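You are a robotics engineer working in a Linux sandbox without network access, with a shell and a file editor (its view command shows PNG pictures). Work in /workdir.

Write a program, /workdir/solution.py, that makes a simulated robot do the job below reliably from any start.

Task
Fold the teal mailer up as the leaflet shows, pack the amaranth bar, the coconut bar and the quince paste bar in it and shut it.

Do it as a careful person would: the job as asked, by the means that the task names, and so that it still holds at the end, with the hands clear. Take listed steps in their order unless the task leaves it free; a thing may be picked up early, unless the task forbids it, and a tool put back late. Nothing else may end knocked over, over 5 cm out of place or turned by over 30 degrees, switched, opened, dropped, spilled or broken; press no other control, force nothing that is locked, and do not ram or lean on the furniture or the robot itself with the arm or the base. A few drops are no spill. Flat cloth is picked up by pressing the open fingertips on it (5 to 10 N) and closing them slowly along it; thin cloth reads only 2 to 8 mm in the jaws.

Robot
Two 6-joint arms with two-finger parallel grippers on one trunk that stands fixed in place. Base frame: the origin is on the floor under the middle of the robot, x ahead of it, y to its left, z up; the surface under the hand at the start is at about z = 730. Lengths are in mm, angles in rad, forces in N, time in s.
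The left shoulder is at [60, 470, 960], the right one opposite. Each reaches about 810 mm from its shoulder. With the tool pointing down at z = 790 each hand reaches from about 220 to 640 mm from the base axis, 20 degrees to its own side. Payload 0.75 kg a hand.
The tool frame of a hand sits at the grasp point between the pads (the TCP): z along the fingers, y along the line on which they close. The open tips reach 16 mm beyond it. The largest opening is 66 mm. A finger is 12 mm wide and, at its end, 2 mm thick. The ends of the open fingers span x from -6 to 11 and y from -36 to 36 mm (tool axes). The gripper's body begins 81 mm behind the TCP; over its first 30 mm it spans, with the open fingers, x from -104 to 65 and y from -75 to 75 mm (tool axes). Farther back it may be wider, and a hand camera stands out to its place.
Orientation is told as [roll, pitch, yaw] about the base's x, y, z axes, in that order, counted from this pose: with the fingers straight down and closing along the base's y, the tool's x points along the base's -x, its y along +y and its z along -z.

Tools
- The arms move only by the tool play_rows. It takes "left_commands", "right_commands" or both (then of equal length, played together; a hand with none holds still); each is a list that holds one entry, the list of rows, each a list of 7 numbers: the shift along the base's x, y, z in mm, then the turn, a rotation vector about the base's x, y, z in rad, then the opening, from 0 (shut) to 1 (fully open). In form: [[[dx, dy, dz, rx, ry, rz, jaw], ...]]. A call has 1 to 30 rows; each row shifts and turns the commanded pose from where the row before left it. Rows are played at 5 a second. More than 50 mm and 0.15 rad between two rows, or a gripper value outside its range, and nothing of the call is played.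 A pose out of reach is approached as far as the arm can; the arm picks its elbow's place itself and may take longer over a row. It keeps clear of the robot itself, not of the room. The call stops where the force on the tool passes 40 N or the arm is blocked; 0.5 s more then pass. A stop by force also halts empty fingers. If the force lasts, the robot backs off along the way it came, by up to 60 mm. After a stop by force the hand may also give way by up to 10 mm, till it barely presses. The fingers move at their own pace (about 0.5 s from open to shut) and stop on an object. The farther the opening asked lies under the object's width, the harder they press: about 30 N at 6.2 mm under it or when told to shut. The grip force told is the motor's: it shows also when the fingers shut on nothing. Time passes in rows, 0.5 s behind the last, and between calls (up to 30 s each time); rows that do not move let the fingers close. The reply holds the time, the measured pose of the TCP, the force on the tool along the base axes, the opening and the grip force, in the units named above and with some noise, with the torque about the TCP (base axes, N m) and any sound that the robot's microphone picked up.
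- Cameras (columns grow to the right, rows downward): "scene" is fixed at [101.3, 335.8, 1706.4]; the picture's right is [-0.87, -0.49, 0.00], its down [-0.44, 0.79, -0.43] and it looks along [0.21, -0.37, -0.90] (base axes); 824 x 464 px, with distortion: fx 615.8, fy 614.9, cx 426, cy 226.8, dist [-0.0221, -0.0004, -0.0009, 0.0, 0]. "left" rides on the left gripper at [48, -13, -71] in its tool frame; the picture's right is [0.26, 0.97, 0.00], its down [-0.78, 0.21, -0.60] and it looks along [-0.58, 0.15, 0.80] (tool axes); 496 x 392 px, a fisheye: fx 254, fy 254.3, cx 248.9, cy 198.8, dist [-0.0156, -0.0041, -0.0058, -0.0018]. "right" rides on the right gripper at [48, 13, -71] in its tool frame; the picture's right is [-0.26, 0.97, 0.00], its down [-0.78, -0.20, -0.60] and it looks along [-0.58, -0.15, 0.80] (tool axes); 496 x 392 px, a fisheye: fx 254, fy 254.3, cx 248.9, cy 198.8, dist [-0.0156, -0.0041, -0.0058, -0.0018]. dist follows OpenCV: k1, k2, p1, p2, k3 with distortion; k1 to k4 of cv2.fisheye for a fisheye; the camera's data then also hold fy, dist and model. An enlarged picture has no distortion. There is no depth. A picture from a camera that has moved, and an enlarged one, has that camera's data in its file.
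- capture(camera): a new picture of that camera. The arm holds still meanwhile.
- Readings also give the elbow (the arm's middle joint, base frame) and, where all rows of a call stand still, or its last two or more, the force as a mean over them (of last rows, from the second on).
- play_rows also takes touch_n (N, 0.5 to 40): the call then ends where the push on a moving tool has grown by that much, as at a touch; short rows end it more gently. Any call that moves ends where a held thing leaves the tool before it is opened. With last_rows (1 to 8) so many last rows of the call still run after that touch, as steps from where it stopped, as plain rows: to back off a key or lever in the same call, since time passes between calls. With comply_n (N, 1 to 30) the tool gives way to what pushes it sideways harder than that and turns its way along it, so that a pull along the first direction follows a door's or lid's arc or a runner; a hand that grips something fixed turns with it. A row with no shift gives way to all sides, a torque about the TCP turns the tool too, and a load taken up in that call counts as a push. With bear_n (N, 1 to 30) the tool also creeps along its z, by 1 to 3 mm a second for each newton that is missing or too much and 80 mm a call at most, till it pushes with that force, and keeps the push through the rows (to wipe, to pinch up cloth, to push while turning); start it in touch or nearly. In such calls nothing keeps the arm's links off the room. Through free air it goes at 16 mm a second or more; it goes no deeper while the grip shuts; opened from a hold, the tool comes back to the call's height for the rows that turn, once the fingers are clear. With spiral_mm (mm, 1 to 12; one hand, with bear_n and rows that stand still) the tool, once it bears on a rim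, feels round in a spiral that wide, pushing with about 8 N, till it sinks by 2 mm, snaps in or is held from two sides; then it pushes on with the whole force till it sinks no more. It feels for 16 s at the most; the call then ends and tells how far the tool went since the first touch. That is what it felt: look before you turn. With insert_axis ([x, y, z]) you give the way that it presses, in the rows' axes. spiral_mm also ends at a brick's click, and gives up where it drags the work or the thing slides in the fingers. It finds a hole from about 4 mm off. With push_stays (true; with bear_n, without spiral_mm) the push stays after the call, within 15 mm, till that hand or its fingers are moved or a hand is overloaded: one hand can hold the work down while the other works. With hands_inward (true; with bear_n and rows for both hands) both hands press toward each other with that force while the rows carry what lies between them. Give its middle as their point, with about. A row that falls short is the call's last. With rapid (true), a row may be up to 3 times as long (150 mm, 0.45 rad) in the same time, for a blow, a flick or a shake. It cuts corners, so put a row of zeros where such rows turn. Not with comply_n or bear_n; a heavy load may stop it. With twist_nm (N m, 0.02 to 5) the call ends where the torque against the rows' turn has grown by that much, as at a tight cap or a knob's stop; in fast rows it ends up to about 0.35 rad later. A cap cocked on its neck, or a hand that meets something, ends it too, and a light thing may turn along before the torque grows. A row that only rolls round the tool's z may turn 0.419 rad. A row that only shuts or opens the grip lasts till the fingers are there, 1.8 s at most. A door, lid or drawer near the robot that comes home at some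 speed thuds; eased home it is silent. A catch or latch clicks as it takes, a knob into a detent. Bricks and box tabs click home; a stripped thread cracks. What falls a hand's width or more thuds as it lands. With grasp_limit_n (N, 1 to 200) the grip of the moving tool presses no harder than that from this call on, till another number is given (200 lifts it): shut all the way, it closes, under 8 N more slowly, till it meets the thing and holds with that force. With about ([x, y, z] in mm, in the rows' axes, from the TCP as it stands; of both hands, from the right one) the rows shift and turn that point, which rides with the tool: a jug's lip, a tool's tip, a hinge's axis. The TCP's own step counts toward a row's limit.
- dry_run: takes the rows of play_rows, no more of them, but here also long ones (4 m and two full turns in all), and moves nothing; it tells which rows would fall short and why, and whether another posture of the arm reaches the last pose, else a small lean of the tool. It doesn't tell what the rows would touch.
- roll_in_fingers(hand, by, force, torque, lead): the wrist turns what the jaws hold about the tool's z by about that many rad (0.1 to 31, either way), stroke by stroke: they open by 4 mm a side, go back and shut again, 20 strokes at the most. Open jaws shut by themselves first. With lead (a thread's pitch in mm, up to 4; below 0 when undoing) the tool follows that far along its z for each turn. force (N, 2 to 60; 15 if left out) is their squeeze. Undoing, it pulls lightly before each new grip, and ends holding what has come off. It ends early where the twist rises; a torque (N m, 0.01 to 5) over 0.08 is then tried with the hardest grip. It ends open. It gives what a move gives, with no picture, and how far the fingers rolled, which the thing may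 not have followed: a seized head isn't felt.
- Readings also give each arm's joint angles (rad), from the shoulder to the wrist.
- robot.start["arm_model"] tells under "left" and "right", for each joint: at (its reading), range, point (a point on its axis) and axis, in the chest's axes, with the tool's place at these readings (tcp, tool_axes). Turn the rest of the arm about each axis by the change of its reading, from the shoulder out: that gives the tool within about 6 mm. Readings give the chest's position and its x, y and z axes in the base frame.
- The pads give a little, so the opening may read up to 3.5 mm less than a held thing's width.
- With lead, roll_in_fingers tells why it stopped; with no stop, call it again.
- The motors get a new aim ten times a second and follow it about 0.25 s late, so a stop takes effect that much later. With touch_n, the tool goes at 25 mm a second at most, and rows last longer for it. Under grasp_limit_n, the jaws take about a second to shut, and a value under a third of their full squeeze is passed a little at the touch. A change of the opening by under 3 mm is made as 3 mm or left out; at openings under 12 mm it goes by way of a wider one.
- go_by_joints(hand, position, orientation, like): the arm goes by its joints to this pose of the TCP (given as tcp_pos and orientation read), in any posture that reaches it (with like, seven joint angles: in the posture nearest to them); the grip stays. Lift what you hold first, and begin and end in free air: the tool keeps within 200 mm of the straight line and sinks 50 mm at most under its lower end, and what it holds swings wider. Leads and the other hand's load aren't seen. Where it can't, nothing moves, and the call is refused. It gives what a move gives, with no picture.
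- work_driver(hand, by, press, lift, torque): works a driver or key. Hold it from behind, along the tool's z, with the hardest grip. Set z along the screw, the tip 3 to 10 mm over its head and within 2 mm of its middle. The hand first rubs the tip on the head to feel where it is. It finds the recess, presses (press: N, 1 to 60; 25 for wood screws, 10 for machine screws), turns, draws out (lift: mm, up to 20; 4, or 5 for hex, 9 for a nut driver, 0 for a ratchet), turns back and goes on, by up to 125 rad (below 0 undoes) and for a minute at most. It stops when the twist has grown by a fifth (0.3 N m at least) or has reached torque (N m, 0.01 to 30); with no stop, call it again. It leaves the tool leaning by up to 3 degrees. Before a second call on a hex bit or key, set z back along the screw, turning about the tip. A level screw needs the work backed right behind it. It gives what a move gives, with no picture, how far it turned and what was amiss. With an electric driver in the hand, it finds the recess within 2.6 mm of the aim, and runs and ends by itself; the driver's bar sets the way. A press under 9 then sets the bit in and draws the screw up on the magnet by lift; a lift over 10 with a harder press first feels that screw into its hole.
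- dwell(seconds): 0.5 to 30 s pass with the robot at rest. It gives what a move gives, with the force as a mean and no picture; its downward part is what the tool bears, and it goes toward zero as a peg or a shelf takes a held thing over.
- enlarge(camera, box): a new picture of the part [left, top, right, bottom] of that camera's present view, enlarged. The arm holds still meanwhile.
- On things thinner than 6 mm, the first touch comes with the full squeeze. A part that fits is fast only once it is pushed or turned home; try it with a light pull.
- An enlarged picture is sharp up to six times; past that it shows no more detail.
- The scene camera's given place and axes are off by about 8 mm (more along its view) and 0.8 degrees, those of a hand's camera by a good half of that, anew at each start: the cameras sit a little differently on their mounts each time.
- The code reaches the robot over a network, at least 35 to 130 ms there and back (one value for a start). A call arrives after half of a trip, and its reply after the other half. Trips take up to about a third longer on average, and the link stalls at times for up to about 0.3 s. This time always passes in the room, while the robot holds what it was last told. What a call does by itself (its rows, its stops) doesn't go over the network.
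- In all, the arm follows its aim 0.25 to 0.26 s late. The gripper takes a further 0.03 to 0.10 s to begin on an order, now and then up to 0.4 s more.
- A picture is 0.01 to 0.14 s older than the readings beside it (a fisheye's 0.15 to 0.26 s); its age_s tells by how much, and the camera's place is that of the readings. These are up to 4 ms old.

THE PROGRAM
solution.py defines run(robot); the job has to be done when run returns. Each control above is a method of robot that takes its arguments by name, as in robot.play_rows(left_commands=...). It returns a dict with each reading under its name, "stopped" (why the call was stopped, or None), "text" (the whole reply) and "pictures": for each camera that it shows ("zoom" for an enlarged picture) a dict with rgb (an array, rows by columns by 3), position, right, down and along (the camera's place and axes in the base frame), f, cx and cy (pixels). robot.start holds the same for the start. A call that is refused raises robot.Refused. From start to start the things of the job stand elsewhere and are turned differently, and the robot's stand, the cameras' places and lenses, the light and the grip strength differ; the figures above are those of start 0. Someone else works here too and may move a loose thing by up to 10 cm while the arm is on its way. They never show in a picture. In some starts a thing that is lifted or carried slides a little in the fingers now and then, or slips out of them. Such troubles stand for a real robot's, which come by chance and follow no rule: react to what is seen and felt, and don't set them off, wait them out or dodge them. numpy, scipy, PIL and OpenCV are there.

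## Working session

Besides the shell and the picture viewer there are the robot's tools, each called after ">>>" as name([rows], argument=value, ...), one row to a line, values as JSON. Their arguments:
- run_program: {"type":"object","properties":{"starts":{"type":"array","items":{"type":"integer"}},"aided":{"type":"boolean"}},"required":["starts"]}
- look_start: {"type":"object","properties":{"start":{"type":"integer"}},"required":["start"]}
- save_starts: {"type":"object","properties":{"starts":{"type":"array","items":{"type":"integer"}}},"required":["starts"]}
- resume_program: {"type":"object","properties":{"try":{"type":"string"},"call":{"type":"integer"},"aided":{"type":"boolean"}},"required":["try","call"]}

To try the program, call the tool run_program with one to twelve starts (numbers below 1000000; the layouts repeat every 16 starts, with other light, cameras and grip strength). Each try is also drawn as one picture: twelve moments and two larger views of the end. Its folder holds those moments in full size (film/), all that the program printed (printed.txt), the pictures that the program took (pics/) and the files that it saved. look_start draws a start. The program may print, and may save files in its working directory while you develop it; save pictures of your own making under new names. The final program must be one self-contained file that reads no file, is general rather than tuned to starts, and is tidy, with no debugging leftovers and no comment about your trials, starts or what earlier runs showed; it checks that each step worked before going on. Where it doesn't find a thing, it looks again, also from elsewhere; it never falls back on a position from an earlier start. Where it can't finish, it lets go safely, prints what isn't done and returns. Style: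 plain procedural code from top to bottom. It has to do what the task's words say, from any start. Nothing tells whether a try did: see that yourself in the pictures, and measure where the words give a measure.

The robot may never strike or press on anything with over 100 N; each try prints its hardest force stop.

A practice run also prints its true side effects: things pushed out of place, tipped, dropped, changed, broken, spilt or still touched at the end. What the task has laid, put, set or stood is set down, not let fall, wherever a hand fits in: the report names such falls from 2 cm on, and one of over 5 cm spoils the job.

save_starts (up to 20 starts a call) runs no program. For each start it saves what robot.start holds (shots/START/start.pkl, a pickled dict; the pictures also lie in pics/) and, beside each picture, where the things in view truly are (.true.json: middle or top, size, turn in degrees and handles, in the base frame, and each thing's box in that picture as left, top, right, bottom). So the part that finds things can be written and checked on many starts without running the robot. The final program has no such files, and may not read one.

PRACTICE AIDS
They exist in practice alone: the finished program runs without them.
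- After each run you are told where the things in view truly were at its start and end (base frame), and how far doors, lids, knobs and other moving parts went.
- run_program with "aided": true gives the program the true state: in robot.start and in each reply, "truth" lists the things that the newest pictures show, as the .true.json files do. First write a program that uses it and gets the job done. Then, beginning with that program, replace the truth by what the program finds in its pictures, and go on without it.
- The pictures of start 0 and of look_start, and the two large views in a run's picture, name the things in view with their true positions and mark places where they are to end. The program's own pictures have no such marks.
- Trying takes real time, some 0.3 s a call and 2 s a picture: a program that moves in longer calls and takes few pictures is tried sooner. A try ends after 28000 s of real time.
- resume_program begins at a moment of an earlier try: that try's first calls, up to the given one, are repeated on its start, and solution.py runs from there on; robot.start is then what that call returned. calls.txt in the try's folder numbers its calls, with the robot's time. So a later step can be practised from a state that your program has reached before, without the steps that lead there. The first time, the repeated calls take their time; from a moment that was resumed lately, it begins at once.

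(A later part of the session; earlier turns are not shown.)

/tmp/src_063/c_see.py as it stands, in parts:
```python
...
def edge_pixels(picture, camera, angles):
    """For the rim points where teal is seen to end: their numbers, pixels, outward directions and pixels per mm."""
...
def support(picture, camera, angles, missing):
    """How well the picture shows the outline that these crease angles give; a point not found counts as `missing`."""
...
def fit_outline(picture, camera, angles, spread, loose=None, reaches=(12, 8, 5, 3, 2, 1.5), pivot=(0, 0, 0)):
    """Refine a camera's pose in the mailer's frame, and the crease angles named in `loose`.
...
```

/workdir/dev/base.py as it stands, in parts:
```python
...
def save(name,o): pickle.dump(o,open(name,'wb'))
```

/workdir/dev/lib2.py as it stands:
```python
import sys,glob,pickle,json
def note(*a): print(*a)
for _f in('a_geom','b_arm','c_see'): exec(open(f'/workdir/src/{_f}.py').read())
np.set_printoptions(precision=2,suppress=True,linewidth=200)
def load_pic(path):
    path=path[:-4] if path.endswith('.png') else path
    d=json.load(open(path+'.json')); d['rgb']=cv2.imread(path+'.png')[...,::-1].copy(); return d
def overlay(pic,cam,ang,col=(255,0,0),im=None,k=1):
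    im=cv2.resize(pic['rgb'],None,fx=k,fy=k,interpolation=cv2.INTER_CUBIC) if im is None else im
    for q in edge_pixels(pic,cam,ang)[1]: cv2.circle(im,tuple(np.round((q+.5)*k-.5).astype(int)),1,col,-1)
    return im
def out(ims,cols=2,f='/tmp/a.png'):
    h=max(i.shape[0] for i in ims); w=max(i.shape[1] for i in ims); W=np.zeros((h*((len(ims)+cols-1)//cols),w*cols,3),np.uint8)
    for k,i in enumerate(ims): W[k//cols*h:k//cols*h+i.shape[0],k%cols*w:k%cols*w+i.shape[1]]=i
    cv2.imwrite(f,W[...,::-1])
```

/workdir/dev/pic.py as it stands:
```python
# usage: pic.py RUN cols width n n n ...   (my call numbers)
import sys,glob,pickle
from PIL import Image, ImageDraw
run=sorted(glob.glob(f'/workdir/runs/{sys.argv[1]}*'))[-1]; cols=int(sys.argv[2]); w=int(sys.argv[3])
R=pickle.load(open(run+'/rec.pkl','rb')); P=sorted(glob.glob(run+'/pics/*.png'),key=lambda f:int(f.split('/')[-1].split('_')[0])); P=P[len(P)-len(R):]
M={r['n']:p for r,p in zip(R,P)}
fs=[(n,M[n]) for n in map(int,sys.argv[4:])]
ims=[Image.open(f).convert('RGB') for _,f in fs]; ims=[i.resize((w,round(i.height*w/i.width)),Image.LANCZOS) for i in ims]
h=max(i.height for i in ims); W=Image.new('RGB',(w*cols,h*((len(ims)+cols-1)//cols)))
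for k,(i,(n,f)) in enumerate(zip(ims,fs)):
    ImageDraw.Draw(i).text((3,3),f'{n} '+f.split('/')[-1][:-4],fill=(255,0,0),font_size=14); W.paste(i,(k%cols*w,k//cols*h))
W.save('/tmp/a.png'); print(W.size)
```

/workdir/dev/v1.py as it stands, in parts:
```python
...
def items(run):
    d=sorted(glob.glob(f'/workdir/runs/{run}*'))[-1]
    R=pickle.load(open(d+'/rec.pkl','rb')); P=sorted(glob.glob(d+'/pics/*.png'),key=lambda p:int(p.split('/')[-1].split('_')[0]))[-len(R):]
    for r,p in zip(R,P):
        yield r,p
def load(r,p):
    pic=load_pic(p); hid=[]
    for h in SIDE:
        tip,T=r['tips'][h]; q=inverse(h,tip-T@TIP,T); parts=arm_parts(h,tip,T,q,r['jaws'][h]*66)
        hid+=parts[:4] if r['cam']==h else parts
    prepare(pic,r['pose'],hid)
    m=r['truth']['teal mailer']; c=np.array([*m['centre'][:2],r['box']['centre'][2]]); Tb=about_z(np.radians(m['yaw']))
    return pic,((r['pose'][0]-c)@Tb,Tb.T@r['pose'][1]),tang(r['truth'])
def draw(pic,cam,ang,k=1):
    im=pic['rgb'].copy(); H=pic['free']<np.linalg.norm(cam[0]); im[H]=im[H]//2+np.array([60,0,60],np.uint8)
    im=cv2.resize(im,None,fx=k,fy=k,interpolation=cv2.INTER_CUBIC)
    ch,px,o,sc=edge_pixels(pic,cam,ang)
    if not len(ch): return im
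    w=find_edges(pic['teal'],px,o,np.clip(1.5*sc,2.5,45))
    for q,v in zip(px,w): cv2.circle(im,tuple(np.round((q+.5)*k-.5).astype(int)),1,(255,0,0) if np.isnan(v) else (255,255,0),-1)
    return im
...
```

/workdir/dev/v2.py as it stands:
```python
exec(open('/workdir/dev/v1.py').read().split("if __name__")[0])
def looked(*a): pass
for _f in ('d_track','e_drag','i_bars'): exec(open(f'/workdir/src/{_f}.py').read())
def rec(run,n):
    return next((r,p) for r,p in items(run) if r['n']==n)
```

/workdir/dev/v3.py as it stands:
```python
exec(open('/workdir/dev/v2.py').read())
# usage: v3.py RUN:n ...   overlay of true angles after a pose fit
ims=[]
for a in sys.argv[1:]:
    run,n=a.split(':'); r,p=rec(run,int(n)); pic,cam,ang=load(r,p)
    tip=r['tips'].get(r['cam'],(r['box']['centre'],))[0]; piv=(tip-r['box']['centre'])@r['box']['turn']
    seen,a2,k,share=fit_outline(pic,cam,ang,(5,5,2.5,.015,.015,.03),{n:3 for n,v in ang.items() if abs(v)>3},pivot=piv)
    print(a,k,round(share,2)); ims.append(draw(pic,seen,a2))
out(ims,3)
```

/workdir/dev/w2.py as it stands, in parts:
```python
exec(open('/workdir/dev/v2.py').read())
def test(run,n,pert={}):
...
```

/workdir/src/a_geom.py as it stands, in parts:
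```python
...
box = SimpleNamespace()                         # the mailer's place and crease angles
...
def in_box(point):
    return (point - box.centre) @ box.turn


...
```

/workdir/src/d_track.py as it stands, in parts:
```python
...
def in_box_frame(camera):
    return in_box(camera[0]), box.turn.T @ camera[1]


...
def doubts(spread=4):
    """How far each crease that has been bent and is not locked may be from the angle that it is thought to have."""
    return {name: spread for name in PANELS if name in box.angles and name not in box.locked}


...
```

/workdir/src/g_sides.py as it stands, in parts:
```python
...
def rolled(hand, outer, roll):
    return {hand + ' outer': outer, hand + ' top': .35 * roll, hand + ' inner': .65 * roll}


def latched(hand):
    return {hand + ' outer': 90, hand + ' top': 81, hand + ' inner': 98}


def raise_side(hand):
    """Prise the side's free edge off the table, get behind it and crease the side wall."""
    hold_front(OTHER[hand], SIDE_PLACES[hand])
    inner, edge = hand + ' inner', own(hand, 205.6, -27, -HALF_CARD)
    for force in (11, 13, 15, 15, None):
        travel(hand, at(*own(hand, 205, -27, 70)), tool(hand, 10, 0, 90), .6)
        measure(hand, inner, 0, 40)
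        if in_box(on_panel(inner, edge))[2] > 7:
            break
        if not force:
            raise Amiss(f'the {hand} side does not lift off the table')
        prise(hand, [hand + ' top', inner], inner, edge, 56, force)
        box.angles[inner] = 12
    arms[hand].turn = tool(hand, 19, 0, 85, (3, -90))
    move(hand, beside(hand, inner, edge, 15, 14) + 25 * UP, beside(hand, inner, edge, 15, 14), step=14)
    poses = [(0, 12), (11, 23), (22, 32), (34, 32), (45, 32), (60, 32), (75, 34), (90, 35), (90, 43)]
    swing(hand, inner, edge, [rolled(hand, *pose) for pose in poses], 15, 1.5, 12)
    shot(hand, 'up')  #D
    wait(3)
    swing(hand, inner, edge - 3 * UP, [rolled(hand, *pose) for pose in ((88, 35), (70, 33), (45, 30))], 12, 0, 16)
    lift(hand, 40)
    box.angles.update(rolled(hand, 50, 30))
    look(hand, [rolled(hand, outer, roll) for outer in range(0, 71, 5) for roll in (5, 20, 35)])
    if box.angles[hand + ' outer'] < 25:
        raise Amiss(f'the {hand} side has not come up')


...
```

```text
start 78: the program ran to its end; ended at 1204 s after 602 calls; force stops 0; side effects: none; picture: runs/068_start78/film.png
truly, at the start (base frame, mm): teal mailer middle [438.0, -93.0, 731.0], turned -130.0 degrees; amaranth bar middle [334.0, 78.0, 738.0], turned -100.0 degrees; teal mailer inside top [441.0, -96.0, 733.0], turned -130.0 degrees; coconut bar middle [259.0, 122.0, 738.0], turned 108.0 degrees; quince paste bar middle [597.0, 139.0, 738.0], turned 160.0 degrees; teal mailer right outer wall middle [365.0, -180.0, 731.0], turned to -0.0 degrees (shut 90.0, open 0.0); teal mailer right wall top middle [344.0, -205.0, 731.0], turned to -0.0 degrees (shut 90.0, open 0.0); teal mailer right back ear middle [433.0, -223.0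, 731.0], turned to 0.0 degrees (shut 90.0, open 0.0); teal mailer right front ear middle [311.0, -120.0, 731.0], turned to -0.0 degrees (shut 90.0, open 0.0); teal mailer right inner wall middle [323.0, -229.0, 731.0], turned to -0.0 degrees (shut 90.0, open 0.0); teal mailer back wall middle [500.0, -146.0, 731.0], turned to -0.0 degrees (shut 90.0, open 0.0); teal mailer front wall middle [376.0, -41.0, 731.0], turned to 0.0 degrees (shut 90.0, open 0.0); teal mailer right lid wing middle [500.0, -268.0, 731.0], turned to 0.0 degrees (shut 90.0, open 0.0); teal mailer lid middle [561.0, -197.0, 731.0], turned to -0.0 degrees (shut 90.0, open 0.0); teal mailer left outer wall middle [511.0, -7.0, 731.0], turned to -0.0 degrees (shut 90.0, open 0.0); teal mailer left back ear middle [565.0, -66.0, 731.0], turned to 0.0 degrees (shut 90.0, open 0.0)
truly, at the end (base frame, mm): teal mailer middle [370.0, -22.0, 731.0], turned -89.0 degrees; amaranth bar middle [371.0, -28.0, 757.0], turned -89.0 degrees; teal mailer inside top [374.0, -22.0, 733.0], turned -89.0 degrees; coconut bar middle [368.0, -22.0, 741.0], turned 91.0 degrees; quince paste bar middle [370.0, -25.0, 773.0], turned 91.0 degrees; folded t-shirt middle [383.0, -485.0, 761.0], turned -89.0 degrees; teal mailer left wall top middle [369.0, 58.0, 790.0], turned to 94.8 degrees (shut 90.0, open 0.0); teal mailer right wall top middle [371.0, -103.0, 791.0], turned to 81.4 degrees (shut 90.0, open 0.0); folded t-shirt middle [375.0, -493.0, 740.0], turned -91.0 degrees; teal mailer left outer wall middle [369.0, 61.0, 761.0], turned to 89.6 degrees (shut 90.0, open 0.0); teal mailer right outer wall middle [371.0, -106.0, 761.0], turned to 89.6 degrees (shut 90.0, open 0.0); teal mailer left front ear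 middle [340.0, 57.0, 760.0], turned to 89.4 degrees (shut 90.0, open 0.0); teal mailer left lid wing middle [371.0, 50.0, 767.0], turned to 90.1 degrees (shut 90.0, open 0.0); teal mailer right front ear middle [342.0, -103.0, 760.0], turned to 89.4 degrees (shut 90.0, open 0.0); teal mailer left inner wall middle [369.0, 54.0, 761.0], turned to 84.5 degrees (shut 90.0, open 0.0); teal mailer right inner wall middle [371.0, -99.0, 763.0], turned to 97.8 degrees (shut 90.0, open 0.0)
truly, parts that move: teal mailer right outer wall turns from 90 (shut) to 0 (open) degrees: -0 at the start, -0 to 90.4 on the way, 89.6 at the end; teal mailer right wall top turns from 90 (shut) to 0 (open) degrees: -0 at the start, -0.1 to 95.5 on the way, 81.4 at the end; teal mailer right back ear turns from 90 (shut) to 0 (open) degrees: 0 at the start, -1.1 to 149.1 on the way, 89.4 at the end; teal mailer right front ear turns from 90 (shut) to 0 (open) degrees: -0 at the start, -10.5 to 143.2 on the way, 89.4 at the end; teal mailer right inner wall turns from 90 (shut) to 0 (open) degrees: -0 at the start, -0 to 109.4 on the way, 97.8 at the end; teal mailer back wall turns from 90 (shut) to 0 (open) degrees: -0 at the start, -0 to 95.8 on the way, 91.2 at the end; teal mailer front wall turns from 90 (shut) to 0 (open) degrees: 0 at the start, 0 to 139.9 on the way, 89.2 at the end; teal mailer right lid wing turns from 90 (shut) to 0 (open) degrees: 0 at the start, 0 to 164.3 on the way, 98.2 at the end

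start 71: the program ran to its end; ended at 1158 s after 609 calls; force stops 0; side effects: none; picture: runs/068_start71/film.png
truly, at the start (base frame, mm): teal mailer middle [331.0, -114.0, 731.0], turned -60.0 degrees; amaranth bar middle [432.0, 159.0, 738.0], turned -179.0 degrees; teal mailer inside top [334.0, -112.0, 733.0], turned -60.0 degrees; coconut bar middle [312.0, 124.0, 738.0], turned -46.0 degrees; quince paste bar middle [577.0, 141.0, 738.0], turned -154.0 degrees; teal mailer left outer wall middle [274.0, -16.0, 731.0], turned to -0.0 degrees (shut 90.0, open 0.0); teal mailer left front ear middle [211.0, -66.0, 731.0], turned to -0.0 degrees (shut 90.0, open 0.0); teal mailer left wall top middle [258.0, 12.0, 731.0], turned to -0.0 degrees (shut 90.0, open 0.0); teal mailer front wall middle [261.0, -155.0, 731.0], turned to 0.0 degrees (shut 90.0, open 0.0); teal mailer left back ear middle [348.0, 14.0, 731.0], turned to 0.0 degrees (shut 90.0, open 0.0); teal mailer left inner wall middle [241.0, 40.0, 731.0], turned to -0.0 degrees (shut 90.0, open 0.0); teal mailer left lid wing middle [423.0, 47.0, 731.0], turned to 0.0 degrees (shut 90.0, open 0.0); teal mailer back wall middle [401.0, -73.0, 731.0], turned to -0.0 degrees (shut 90.0, open 0.0); teal mailer right front ear middle [313.0, -243.0, 731.0], turned to -0.0 degrees (shut 90.0, open 0.0); teal mailer right outer wall middle [388.0, -212.0, 731.0], turned to -0.0 degrees (shut 90.0, open 0.0); teal mailer lid middle [470.0, -34.0, 731.0], turned to -0.0 degrees (shut 90.0, open 0.0)
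truly, at the end (base frame, mm): teal mailer middle [370.0, -38.0, 732.0], turned -91.0 degrees; amaranth bar middle [366.0, -39.0, 741.0], turned 89.0 degrees; teal mailer inside top [374.0, -38.0, 733.0], turned -91.0 degrees; coconut bar middle [369.0, -37.0, 757.0], turned -91.0 degrees; quince paste bar middle [372.0, -36.0, 773.0], turned 89.0 degrees; folded t-shirt middle [383.0, -435.0, 761.0], turned -89.0 degrees; folded t-shirt middle [375.0, -443.0, 740.0], turned -91.0 degrees; teal mailer right wall top middle [369.0, -119.0, 791.0], turned to 84.3 degrees (shut 90.0, open 0.0); teal mailer left wall top middle [372.0, 42.0, 790.0], turned to 94.9 degrees (shut 90.0, open 0.0); teal mailer right outer wall middle [369.0, -122.0, 761.0], turned to 89.6 degrees (shut 90.0, open 0.0); teal mailer right front ear middle [340.0, -118.0, 760.0], turned to 89.4 degrees (shut 90.0, open 0.0); teal mailer right inner wall middle [369.0, -115.0, 763.0], turned to 95.0 degrees (shut 90.0, open 0.0); teal mailer left outer wall middle [372.0, 45.0, 761.0], turned to 89.6 degrees (shut 90.0, open 0.0); teal mailer right lid wing middle [370.0, -107.0, 767.0], turned to 98.0 degrees (shut 90.0, open 0.0); teal mailer right back ear middle [398.0, -119.0, 759.0], turned to 89.5 degrees (shut 90.0, open 0.0); teal mailer left front ear middle [342.0, 42.0, 760.0], turned to 89.4 degrees (shut 90.0, open 0.0)
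truly, parts that move: teal mailer left outer wall turns from 90 (shut) to 0 (open) degrees: -0 at the start, -0 to 90.5 on the way, 89.6 at the end; teal mailer left front ear turns from 90 (shut) to 0 (open) degrees: -0 at the start, -11.2 to 145.8 on the way, 89.4 at the end; teal mailer left wall top turns from 90 (shut) to 0 (open) degrees: -0 at the start, -0.1 to 94.9 on the way, 94.9 at the end; teal mailer front wall turns from 90 (shut) to 0 (open) degrees: 0 at the start, 0 to 140.2 on the way, 89.2 at the end; teal mailer left back ear turns from 90 (shut) to 0 (open) degrees: 0 at the start, -8.5 to 155.2 on the way, 89.5 at the end; teal mailer left inner wall turns from 90 (shut) to 0 (open) degrees: -0 at the start, -0 to 108.3 on the way, 84.4 at the end; teal mailer left lid wing turns from 90 (shut) to 0 (open) degrees: 0 at the start, 0 to 158.9 on the way, 94.6 at the end; teal mailer back wall turns from 90 (shut) to 0 (open) degrees: -0 at the start, -0 to 94.9 on the way, 91.2 at the end
make room on the table: the coconut bar is not in the fingers
```

View /workdir/runs/068_start65/film.png

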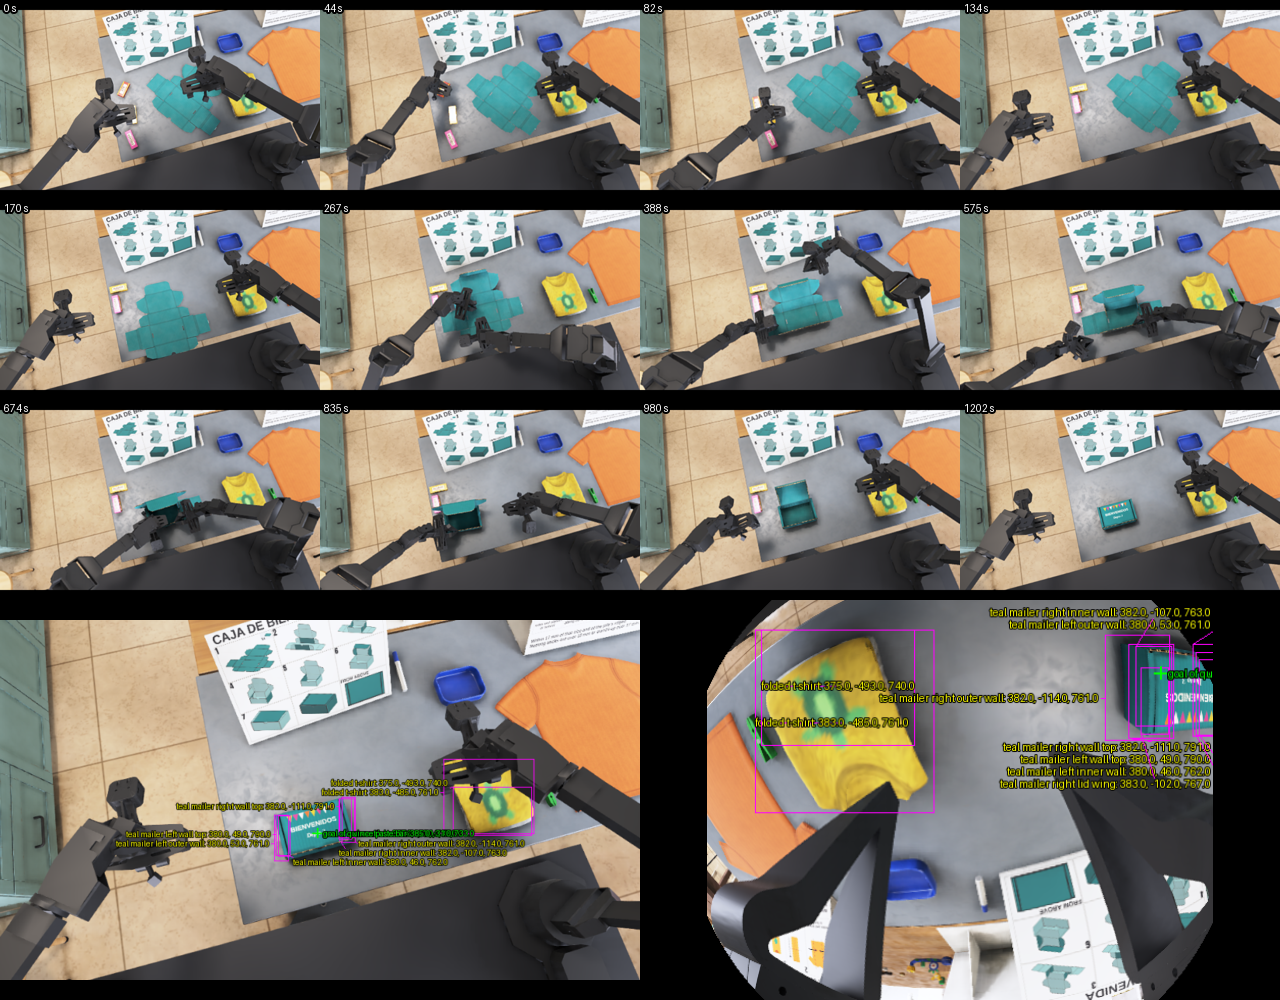

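```bash
cd /workdir; sed -n '/STEP 11/,/STEP 14/p' runs/068_start66/log.txt | grep -v CHECK | sed 's/  */ /g; s/\[ /[/g; s/ | err $//' | cut -c1-200 | head -32
```

```text
STEP 11 raise the left side
[301 t=608] look l 119 0.96 [-1 0 -1] (371,-64,-87,t0) front=87
[307 t=617] prising Linner=35 Ltop=15 Louter=4 (372,-67,-88,t0) tip [-159 -28 46] miss [2 -1 -7] F [-7 -3 2] w 40.4
[309 t=619] prised Linner=13 Ltop=1 Louter=0 (372,-67,-88,t0) tip [-177 -24 58] miss [1 3 2] F [4 4 -2] w 40.0
[311 t=620] look l 128 0.96 [-2 -4 0] (372,-67,-88,t0) | err RFear=7
[314 t=628] up Linner=30 Ltop=14 Louter=90 (372,-67,-88,t0) tip [-35 -23 103] miss [0 1 -1] F [-7 -3 2] w 40.1
[318 t=635] look l 253 0.92 [0 0 1] (372,-67,-88,t0) Linner=15 Ltop=3 Louter=50
STEP 12 roll the left side over
[320 t=638] look l 113 0.81 [0 1 0] (372,-67,-88,t0) | err Linner=83 Ltop=78 Louter=40 RBear=6 RFear=6
[324 t=650] look l 98 0.73 [-2 1 1] (372,-67,-88,t0) | err Linner=83 Ltop=78 Louter=42 RBear=6 RFear=6
[324 t=650] look l 76 0.55 [30 2 -2] (372,-67,-88,t0) | err Linner=83 Ltop=78 Louter=41 RBear=6 RFear=6
[324 t=650] look l 76 0.46 [30 -3 -7] (372,-67,-88,t0) | err LBear=46 Linner=83 Ltop=78 lid=-11 tuck=8 Louter=30 back=10 LFear=38 RBear=-34 RFear=6
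[328 t=656] pressed Linner=19 Ltop=5 Louter=32 (372,-67,-88,t0) tip [-97 1 30] miss [-17 -9 -31] F [-3 2 3] w 0.0
STEP 13 lean the lid clear of the right side
[334 t=672] look l 109 0.76 [1 -2 1] (372,-67,-88,t0) Linner=14 Ltop=3 Louter=38 | err Linner=84 Ltop=78 Louter=52 RFear=6
[337 t=679] bent lid=7 tuck=70 back=60 (372,-67,-88,t0) tip [-32 74 172] miss [0 -1 1] F [-8 -7 -1] w 0.0
[339 t=682] look l 142 0.76 [0 -1 1] (372,-67,-88,t0) back=64 | err Linner=84 Ltop=78 Louter=52 RFear=6
[339 t=682] AMISS lean the lid clear of the right side | the lid does not stay back | at ['lean_lid']
[352 t=718] look r 83 0.98 [0 1 -1] (371,-68,-88,t0) front=83 | err Linner=84 Ltop=78 Louter=52
[357 t=726] look l 135 0.68 [1 -1 0] (370,-68,-88,t0) front=85 | err Linner=84 Ltop=78 Louter=52
[357 t=726] look l 134 0.68 [1 -2 0] (370,-68,-88,t0) | err Linner=84 Ltop=78 Louter=52
[357 t=726] look l 136 0.69 [1 -2 0] (370,-68,-88,t0) | err Linner=84 Ltop=78 Louter=52
[358 t=733] AMISS lean the lid clear of the right side | a place is out of the left arm's reach | at ['lean_lid', 'move', 'rows_to']
[371 t=768] look r 82 0.94 [-1 0 -1] (369,-68,-88,t0) front=83 | err Linner=84 Ltop=78 Louter=52
[376 t=777] look l 133 0.78 [1 0 1] (368,-68,-88,t0) front=85 | err Linner=84 Ltop=78 Louter=52
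[377 t=781] AMISS lean the lid clear of the right side | a place is out of the left arm's reach | at ['lean_lid', 'move', 'rows_to']
[390 t=817] look r 82 0.96 [-1 1 -1] (367,-69,-88,t0) front=83 back=65 | err Linner=84 Ltop=78 Louter=52
[395 t=826] look l 132 0.78 [1 -1 1] (365,-68,-88,t0) front=86 | err Linner=84 Ltop=78 Louter=52
[396 t=830] AMISS lean the lid clear of the right side | a place is out of the left arm's reach | at ['lean_lid', 'move', 'rows_to']
[409 t=865] look r 82 0.96 [-1 0 0] (365,-68,-88,t0) front=83 | err Linner=84 Ltop=78 Louter=52
[414 t=874] look l 127 0.68 [0 0 1] (363,-69,-88,t0) front=86 | err Linner=84 Ltop=78 Louter=52
[414 t=874] look l 126 0.67 [0 -1 0] (363,-69,-88,t0) | err Linner=84 Ltop=78 Louter=52
```

```bash
cd /workdir; cat > dev/sec.sh <<'E'
# usage: sec.sh RUN start fromSTEP toSTEP [maxlines]
sed -n "/^STEP $3 /,/^STEP $4 /p" /workdir/runs/$1_start$2/log.txt | grep -v CHECK | sed 's/  */ /g; s/\[ /[/g; s/ | err $//; s/; the commanded pose is now the measured one//' | cut -c1-190 | head -${5:-40}
E
sh dev/sec.sh 068 74 15 16 42; python3 dev/v3.py 068_start66:320 068_start66:318 068_start65:$(grep -A1 "STEP 12" runs/068_start65/log.txt | tail -1 | sed 's/\[\([0-9]*\) .*/\1/')
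```

```text
STEP 15 roll the right side over
[410 t=797] look r 75 0.78 [0 -1 0] (369,47,-91,t0) | err Rtop=6
[413 t=803] landed RBear=90 Router=90 Rtop=6 Rinner=25 RFear=90 (369,47,-91,t0) tip [89 -17 79] miss [2 1 -1] F [5 -2 1] w 27.2
[415 t=805] plunge Rtop=21 Rinner=41 (369,47,-91,t0) tip [81 -17 71] miss [-3 0 0] F [7 -1 3] w 34.5
[417 t=807] plunge Router=89 Rtop=46 Rinner=46 (369,47,-91,t0) tip [77 -17 61] miss [1 0 -2] F [3 1 5] w 35.2
[419 t=808] plunge Router=86 Rtop=85 Rinner=44 (369,47,-91,t0) tip [81 -17 45] miss [6 0 -5] F [-1 1 6] w 35.2
[421 t=810] plunge Router=89 Rtop=98 Rinner=61 (369,47,-91,t0) tip [83 -21 36] miss [4 -3 -6] F [2 0 3] w 29.8
[423 t=812] plunge (369,46,-91,t0) tip [80 -22 35] miss [0 -4 -2] F [0 -1 5] w 21.9
[425 t=813] plunge (369,46,-91,t0) tip [78 -22 27] miss [2 -4 -2] F [3 -2 3] w 25.3
[427 t=815] plunge (369,46,-91,t0) tip [73 -20 12] miss [2 -2 -1] F [5 -2 3] w 28.6
[429 t=817] snapped Rtop=71 Rinner=104 (369,46,-91,t1) tip [79 -20 13] miss [2 2 -3] F [-6 5 -5] w 13.4
 TEXT 430 stopped in row 2 (right hand): the held thing left the tool
[430 t=819] AMISS roll the right side over | a move was cut short (stopped in row 2 (right hand): the held thing left the tool) | at ['roll_side', 'roll_in', 'move']
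 TEXT 439 stopped in row 7 (right hand): the held thing left the tool
[439 t=843] AMISS roll the right side over | a move was cut short (stopped in row 7 (right hand): the held thing left the tool) | at ['clear_hands', 'stand_by', 'travel']
[448 t=868] look l 0 0.0 [0 0 0] (357,-392,94,t30) | err Router=-42 Rtop=-64 Rinner=-91
[448 t=868] look l 0 0.0 [0 0 0] (357,-392,94,t30) | err Router=-42 Rtop=-64 Rinner=-91
[448 t=868] look l 0 0.0 [0 0 0] (357,-392,94,t30) | err Router=-42 Rtop=-64 Rinner=-91
[448 t=868] AMISS roll the right side over | the left camera does not see the mailer as it should lie | at ['roll_side', 'hold_front', 'grip_front']
[457 t=894] AMISS roll the right side over | a move was cut short (out of reach) | at ['roll_side', 'hold_front', 'grip_front']
[466 t=913] AMISS roll the right side over | a move was cut short (out of reach) | at ['roll_side', 'hold_front', 'grip_front']
FAILED 15
068_start66:320 96 0.84
068_start66:318 250 0.92
068_start65:327 87 0.82
```

```bash
cd /workdir; cat dev/lib2.py | tail -6; python3 - <<'E'
exec(open('/workdir/dev/v2.py').read())
r,p=rec('068_start66',320); pic,cam,ang=load(r,p); vars(box).update(r['box']); hand='left'
exec(open('/workdir/src/g_sides.py').read().split('def raise_side')[0])
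tip=in_box(r['tips']['left'][0])
seen,angles,k,sh=fit_outline(pic,in_box_frame(r['pose']),box.angles,(4,4,2,.012,.012,.025),doubts(),pivot=tip)
print(k,sh,{k:round(v) for k,v in angles.items()})
ims=[draw(pic,seen,angles),draw(pic,seen,{**angles,**latched(hand)})]
for c in [{},latched(hand)]+[rolled(hand,o,r_) for o in (44,52) for r_ in (20,60)]:
    a={**angles,**c}; print(c, len(edge_pixels(pic,seen,a)[0]), round(support(pic,seen,a,-.5),1), round(support(pic,seen,a,0),1))
out(ims,2)
E
```

```text
    for q in edge_pixels(pic,cam,ang)[1]: cv2.circle(im,tuple(np.round((q+.5)*k-.5).astype(int)),1,col,-1)
    return im
def out(ims,cols=2,f='/tmp/a.png'):
    h=max(i.shape[0] for i in ims); w=max(i.shape[1] for i in ims); W=np.zeros((h*((len(ims)+cols-1)//cols),w*cols,3),np.uint8)
    for k,i in enumerate(ims): W[k//cols*h:k//cols*h+i.shape[0],k%cols*w:k%cols*w+i.shape[1]]=i
    cv2.imwrite(f,W[...,::-1])
98 0.8596491228070176 {'tuck': 75, 'back': 83, 'front': 88, 'lid': 8, 'right back ear': 93, 'right front ear': 93, 'left back ear': 93, 'left front ear': 90, 'left inner': 14, 'left outer': 49, 'left top': 5}
{} 114 102.4 103.9
{'left outer': 90, 'left top': 81, 'left inner': 98} 138 102.9 110.4
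{'left outer': 44, 'left top': 7.0, 'left inner': 13.0} 154 63.6 86.1
{'left outer': 44, 'left top': 21.0, 'left inner': 39.0} 135 71.9 81.4
{'left outer': 52, 'left top': 7.0, 'left inner': 13.0} 147 82.4 99.4
{'left outer': 52, 'left top': 21.0, 'left inner': 39.0} 118 72.7 84.2
```

View /tmp/a.png

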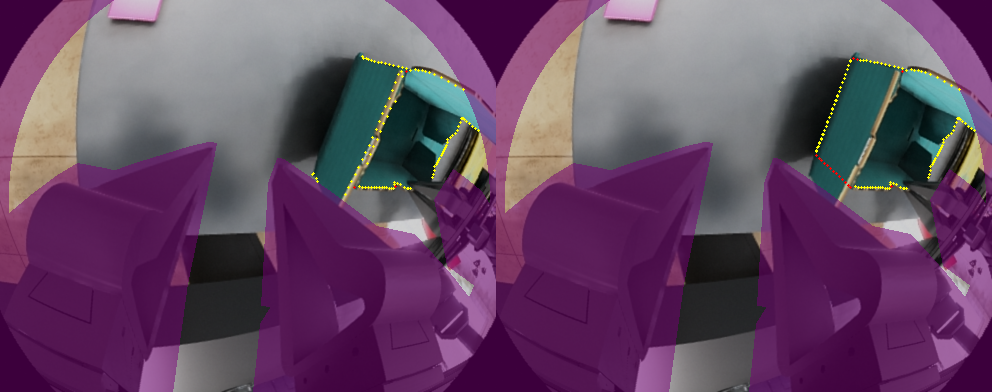

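```bash
cd /workdir; sh dev/sec.sh 068 72 4 5 16; sh dev/sec.sh 068 72 20 99 48
```

```text
STEP 4 raise the front
 TEXT 147 stopped in row 5 (right hand): the force on the tool passed its limit at 40 N (the readings are from after the stop)
[147 t=229] AMISS raise the front | a move was cut short (stopped in row 5 (right hand): the force on the tool passed its limit at 40 N (the readings are from after the stop); the comman | a
 drag l way [90. -7.] lag [0. 1. -1.] F [-8. 5. 10.] spot [-178. 30.]
 drag r way [109. -7.] lag [1. -0. -1.] F [-9. -2. 10.] spot [178. 30.]
[161 t=251] dragged 1 1.06 est (388,-57,-91) (386,-53,-91,t0) back=29
[163 t=254] look l 86 0.9 [1 0 1] (386,-53,-91,t0) back=25 lid=-0
[168 t=264] look r 101 0.97 [2 4 0] (382,-50,-91,t0)
[174 t=274] prising front=36 (383,-49,-91,t0) tip [-26 -65 42] miss [1 -2 -5] F [-2 -12 1] w 66.0
[176 t=276] prised front=14 (383,-49,-91,t0) tip [-27 -81 45] miss [0 0 -1] F [-5 2 -3] w 66.0
[178 t=278] look r 118 0.9 [1 -1 0] (383,-49,-91,t0)
[182 t=286] bent front=136 LFear=-2 RFear=-2 (383,-49,-91,t0) tip [36 14 46] miss [-2 0 2] F [4 -6 7] w 66.0
[186 t=320] look r 157 0.81 [0 0 -1] (383,-49,-90,t0) front=83
STEP 5 raise the back
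STEP 20 pack the second bar
[562 t=1113] look l 138 0.95 [0 2 1] (378,-36,-90,t0) | err Rtop=-6 Rinner=6
[569 t=1126] saw ama [519. 196. 1.] 0 1.28 true [517, 200, 738] 1 t0
[576 t=1136] ama gripped true [517, 203, 738] 1 t0 tip [519. 199. 732.] w 34.4 g 6.9 (378,-36,-90,t0) 
[582 t=1146] ama down true [375, -38, 758] -90 t0 tip [376. -40. 753.] w 34.0 g 6.9 (378,-36,-90,t0) 
[585 t=1151] ama left true [375, -38, 757] -90 t0 tip [377. -17. 839.] w 44.0 g 0.0 (378,-36,-90,t0) 
[587 t=1152] look l 130 0.93 [-1 -2 1] (378,-36,-90,t0) | err Rtop=-6 Rinner=6
[587 t=1152] saw ama [379. -45. 17.] 89 1.22 true [375, -38, 757] -90 t0
[587 t=1152] saw qui [379. -36. 19.] 90 0.9 true [623, 200, 738] 3 t0
STEP 21 pack the third bar
[591 t=1158] look l 121 0.98 [1 1 1] (378,-36,-90,t0) | err Rtop=-6 Rinner=6
STEP 22 shut the lid
[595 t=1164] look l 168 0.97 [-1 0 0] (378,-36,-90,t0) | err Rtop=-6 Rinner=6
[600 t=1171] look r 102 0.98 [3 3 0] (378,-36,-90,t0) Linner=94 | err Rtop=-6 Rinner=6
[603 t=1179] tipped front=89 lid=53 (378,-36,-90,t0) tip [50 -5 106] miss [2 2 2] F [0 2 3] w 0.0
[606 t=1182] look r 148 0.76 [2 -1 1] (378,-36,-90,t0) back=91 lid=12 | err Rtop=-6 Rinner=6
[609 t=1188] look r 84 0.98 [-2 -1 0] (377,-36,-90,t0) | err Rtop=-6 Rinner=6
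[612 t=1193] lid (32, 88) lid=34 tuck=81 (377,-36,-90,t0) tip [11 -6 125] miss [1 0 3] F [-4 6 0] w 45.6
[614 t=1195] lid (40, 104) lid=43 tuck=90 (377,-36,-90,t0) tip [10 -15 114] miss [0 -3 3] F [-5 3 0] w 40.0
[616 t=1197] lid (50, 114) lid=51 tuck=104 (377,-36,-90,t0) tip [9 -19 103] miss [-1 -1 4] F [-3 3 1] w 34.8
[618 t=1199] lid (58, 114) lid=59 tuck=100 (377,-36,-90,t0) tip [9 -26 93] miss [-1 -3 4] F [-2 0 4] w 35.2
[620 t=1201] lid (66, 114) (377,-36,-90,t0) tip [7 -27 90] miss [-3 -1 12] F [2 -3 14] w 36.8
[622 t=1203] lid (70, 108, 10) lid=72 tuck=82 (377,-36,-90,t0) tip [12 -35 71] miss [2 -2 0] F [0 0 3] w 49.2
[624 t=1204] lid (78, 100, 18) lid=77 tuck=74 (377,-36,-90,t0) tip [11 -39 60] miss [1 1 3] F [-1 3 4] w 59.6
[626 t=1206] lid (90, 90, 14) front=91 lid=82 (377,-36,-90,t0) tip [9 -40 49] miss [-1 -1 8] F [6 -3 15] w 61.6
[628 t=1208] down (377,-36,-90,t0) tip [9 -40 48] miss [-1 -1 8] F [4 -4 27] w 62.4
[633 t=1243] look r 137 0.71 [0 -3 -1] (377,-35,-89,t0) Ltop=86 lid=51 | err Linner=5 Ltop=-5 Rtop=-6 Rinner=6 tuck=13
[633 t=1243] look r 126 0.56 [14 13 -20] (377,-35,-89,t0) | err Linner=5 Ltop=-5 Rtop=-6 Rinner=6 lid=40 tuck=19
[633 t=1243] look r 95 0.51 [8 -10 9] (377,-35,-89,t0) | err Linner=5 Ltop=-5 back=-46 Rtop=-6 Rinner=6 Rwing=-23 lid=45 tuck=34
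[633 t=1243] AMISS shut the lid | the lid does not stay shut | at ['shut_lid']
[646 t=1283] look l 88 0.57 [1 0 0] (377,-35,-89,t0) | err Linner=5 Ltop=-5 back=6 Rtop=-6 Rinner=6 lid=-10 tuck=17
[646 t=1283] look l 130 0.81 [2 -1 -3] (377,-35,-89,t0) | err Linner=5 Ltop=-5 Rtop=-6 Rinner=6 tuck=14
[652 t=1292] look r 98 0.93 [-1 0 -1] (377,-35,-89,t0) | err Linner=5 Ltop=-5 Rtop=-6 Rinner=6
[655 t=1296] lid (32, 88) (377,-35,-89,t0) tip [12 -7 122] miss [2 1 0] F [3 -5 1] w 46.0
[657 t=1298] lid (40, 104) lid=56 (378,-35,-89,t0) tip [11 -16 110] miss [1 -2 0] F [-3 4 0] w 40.4
[659 t=1301] lid (50, 114) back=89 lid=68 (379,-35,-89,t0) tip [10 -23 98] miss [0 -4 1] F [-2 0 1] w 35.2
[661 t=1303] lid (58, 114) lid=75 (379,-35,-89,t0) tip [10 -27 89] miss [0 -3 1] F [0 -3 3] w 35.2
[663 t=1305] lid (66, 114) lid=82 tuck=71 (379,-35,-88,t0) tip [10 -31 78] miss [0 -3 0] F [0 -2 5] w 35.2
[665 t=1306] lid (70, 108, 10) lid=77 (379,-35,-88,t0) tip [12 -37 69] miss [2 -2 -1] F [2 -1 3] w 47.6
[667 t=1308] lid (78, 100, 18) tuck=74 (379,-35,-88,t0) tip [11 -40 59] miss [1 1 3] F [-1 2 4] w 58.8
[669 t=1310] lid (90, 90, 14) lid=82 (379,-35,-88,t0) tip [7 -40 49] miss [-3 -1 9] F [1 -4 11] w 60.4
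[671 t=1311] down (379,-35,-88,t0) tip [7 -40 48] miss [-3 -1 9] F [0 -5 20] w 61.6
[676 t=1346] look r 143 0.76 [0 -2 -1] (378,-36,-89,t0) back=91 lid=51 | err Linner=5 Ltop=-5 Rtop=-6 Rinner=6 tuck=13
[676 t=1346] AMISS shut the lid | the lid does not stay shut | at ['shut_lid']
[689 t=1383] look l 82 0.53 [0 0 1] (378,-36,-89,t0) | err Linner=5 Ltop=-5 back=6 Rtop=-6 Rinner=6 lid=-10 tuck=17
[689 t=1383] look l 130 0.82 [1 -1 -3] (378,-36,-89,t0) | err Linner=5 Ltop=-5 Rtop=-6 Rinner=6 tuck=13
[695 t=1392] look r 102 0.92 [-1 0 -1] (378,-36,-89,t0) | err Linner=5 Ltop=-5 Rtop=-6 Rinner=6
[698 t=1397] lid (32, 88) (378,-36,-89,t0) tip [11 -6 122] miss [1 1 1] F [4 -6 1] w 44.8
```

```bash
cd /workdir; sh dev/sec.sh 068 140 22 99 24; sh dev/sec.sh 068 65 22 99 24; sh dev/sec.sh 068 89 22 99 10
```

```text
STEP 22 shut the lid
[577 t=1118] look l 166 0.97 [1 3 0] (381,-31,-89,t0)
[581 t=1124] look r 109 0.96 [2 2 1] (381,-31,-89,t0) Linner=96
[584 t=1132] tipped lid=54 (381,-31,-89,t0) tip [48 -4 104] miss [0 3 0] F [-1 2 3] w 0.0
[587 t=1135] look r 157 0.79 [1 -2 2] (381,-31,-89,t0) back=91 lid=13
[590 t=1141] look r 98 0.97 [0 1 1] (381,-31,-89,t0)
[593 t=1147] lid (32, 88) lid=34 tuck=88 (381,-31,-89,t0) tip [10 -6 123] miss [0 1 2] F [-5 5 0] w 45.0
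[595 t=1149] lid (40, 104) lid=42 tuck=101 (381,-31,-89,t0) tip [8 -12 114] miss [-2 0 3] F [-3 4 1] w 39.4
[597 t=1151] lid (50, 114) lid=52 tuck=108 (381,-31,-89,t0) tip [7 -20 102] miss [-3 -1 3] F [-4 2 2] w 35.7
[599 t=1154] lid (58, 114) lid=61 tuck=111 (381,-31,-89,t0) tip [7 -25 89] miss [-3 -1 0] F [-3 0 5] w 35.5
[601 t=1156] lid (66, 114) lid=68 (381,-31,-89,t0) tip [7 -28 79] miss [-3 -1 1] F [-1 -1 3] w 35.5
[603 t=1157] lid (70, 108, 10) lid=71 tuck=103 (381,-31,-89,t0) tip [11 -31 71] miss [1 3 0] F [0 1 4] w 47.9
[605 t=1159] lid (78, 100, 18) front=91 lid=60 tuck=107 (381,-31,-89,t0) tip [11 -27 76] miss [1 13 18] F [11 -2 26] w 57.4
[607 t=1161] lid (90, 90, 14) lid=68 Ltop=84 tuck=95 (381,-30,-89,t0) tip [6 -32 61] miss [-4 7 21] F [11 -8 24] w 63.3
[609 t=1162] down (381,-30,-89,t0) tip [6 -32 60] miss [-4 6 20] F [5 -4 30] w 63.4
 TEXT 612 stopped in row 5 (right hand): the held thing left the tool
[612 t=1196] AMISS shut the lid | a move was cut short (stopped in row 5 (right hand): the held thing left the tool) | at ['shut_lid', 'lift', 'move']
[625 t=1231] look l 42 0.39 [1 0 0] (378,-31,-89,t0) lid=39 tuck=76 | err Lwing=-6 tuck=-126
[625 t=1231] look l 42 0.39 [1 0 -2] (378,-31,-89,t0) | err Lwing=-6 tuck=-126
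[625 t=1231] look l 62 0.29 [4 -1 -6] (378,-31,-89,t0) | err back=7 front=14 lid=-13 Rwing=-31 Lwing=-6 tuck=-80
[625 t=1231] AMISS shut the lid | the left camera does not see the mailer as it should lie | at ['shut_lid', 'press_wall', 'look']
[635 t=1258] look l 45 0.41 [1 -1 0] (378,-31,-89,t0) | err Rwing=-18 tuck=-123
[635 t=1258] look l 43 0.4 [-2 -1 4] (378,-31,-89,t0) | err Rwing=-18 tuck=-123
[635 t=1258] look l 63 0.39 [4 -2 -7] (378,-31,-89,t0) | err back=8 lid=-13 Rwing=-40 tuck=-78
STEP 22 shut the lid
[586 t=1115] look l 157 0.97 [0 3 0] (383,-32,-89,t0)
[590 t=1121] look r 116 1.0 [2 2 0] (382,-32,-89,t0) | err Ltop=-6 Linner=5
[593 t=1129] tipped lid=54 Ltop=90 Linner=89 (382,-31,-90,t0) tip [50 -5 104] miss [2 2 0] F [0 3 2] w 0.0
[596 t=1133] look r 148 0.85 [0 1 0] (382,-31,-90,t0) back=91 lid=13 | err Ltop=-9 Linner=9
[599 t=1138] look r 113 0.93 [0 1 0] (381,-31,-90,t0) | err Ltop=-9 Linner=9
[602 t=1144] lid (32, 88) lid=35 tuck=84 (381,-31,-90,t0) tip [10 -6 123] miss [0 -1 0] F [-5 7 0] w 45.4
[604 t=1146] lid (40, 104) lid=43 tuck=100 (381,-31,-90,t0) tip [9 -12 113] miss [-1 -1 1] F [-4 4 0] w 39.7
[606 t=1149] lid (50, 114) lid=51 tuck=111 (381,-31,-90,t0) tip [8 -18 100] miss [-2 -1 1] F [-4 3 1] w 34.9
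[608 t=1151] lid (58, 114) lid=58 (381,-31,-90,t0) tip [8 -23 92] miss [-2 -1 2] F [-1 -1 5] w 35.0
[610 t=1152] lid (66, 114) lid=67 tuck=109 (381,-31,-90,t0) tip [8 -27 79] miss [-2 -1 0] F [-2 -1 4] w 35.2
[612 t=1154] lid (70, 108, 10) tuck=105 (381,-31,-90,t0) tip [11 -29 74] miss [1 4 2] F [-2 3 4] w 48.5
[614 t=1156] lid (78, 100, 18) lid=77 tuck=100 (381,-31,-90,t0) tip [11 -35 58] miss [1 4 0] F [0 1 4] w 59.4
[616 t=1157] lid (90, 90, 14) lid=88 tuck=91 (381,-31,-90,t0) tip [11 -34 42] miss [1 4 0] F [0 2 5] w 59.5
[618 t=1159] down lid=91 tuck=88 (381,-31,-90,t0) tip [12 -36 38] miss [2 2 -3] F [-4 4 12] w 60.7
[623 t=1194] look r 207 0.96 [-1 -2 1] (381,-31,-89,t0) | err Ltop=-10 Linner=10
END [626 t=1202] (381,-31,-89,t0) Router=90 front=89 RFear=89 Rtop=81 back=91 RBear=89 Rinner=98 Louter=90 LFear=89 LBear=90 lid=91 Rwing=93 tuck=88 Ltop=91 Linner=88 Lwing=96
STEP 22 shut the lid
[671 t=1289] look l 156 0.89 [1 3 0] (372,-29,-87,t0)
[676 t=1296] look r 113 0.99 [1 1 1] (372,-29,-87,t0)
[679 t=1304] tipped lid=54 (372,-29,-87,t0) tip [49 -6 105] miss [1 2 1] F [0 4 3] w 0.0
[682 t=1307] look r 153 0.77 [1 -1 2] (372,-29,-87,t0) back=91 lid=12
[683 t=1311] AMISS shut the lid | a place is out of the right arm's reach | at ['shut_lid', 'travel', 'travel_both']
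[694 t=1342] look l 129 0.84 [0 1 0] (371,-29,-87,t0) | err tuck=-50
[699 t=1349] look r 99 0.7 [2 0 1] (372,-29,-87,t0) | err tuck=-49
[699 t=1349] look r 96 0.69 [2 1 3] (372,-29,-87,t0) | err tuck=-48
[699 t=1349] look r 170 0.88 [4 -1 1] (372,-29,-87,t0) | err lid=6
```

```bash
cd /workdir; grep -h "NOT SEEN" runs/068*/log.txt | wc -l; grep AMISS runs/068_start72/log.txt | head -1 | sed 's/.*| at/at/'; python3 dev/pic.py 068_start140 4 400 599 601 603 605 >/dev/null; mv /tmp/a.png /tmp/a1.png; python3 dev/pic.py 068_start72 4 400 616 618 620 622 >/dev/null; mv /tmp/a.png /tmp/a2.png; python3 dev/pic.py 068_start65 4 400 608 610 612 614 > /dev/null; python3 -c "
from PIL import Image
I=[Image.open(f) for f in ('/tmp/a1.png','/tmp/a2.png','/tmp/a.png')]
W=Image.new('RGB',(I[0].width,sum(i.height for i in I)))
for k,i in enumerate(I): W.paste(i,(0,k*i.height))
W.save('/tmp/a.png')"
```

```text
0
at ['raise_front', 'slide_to', 'drag']
```

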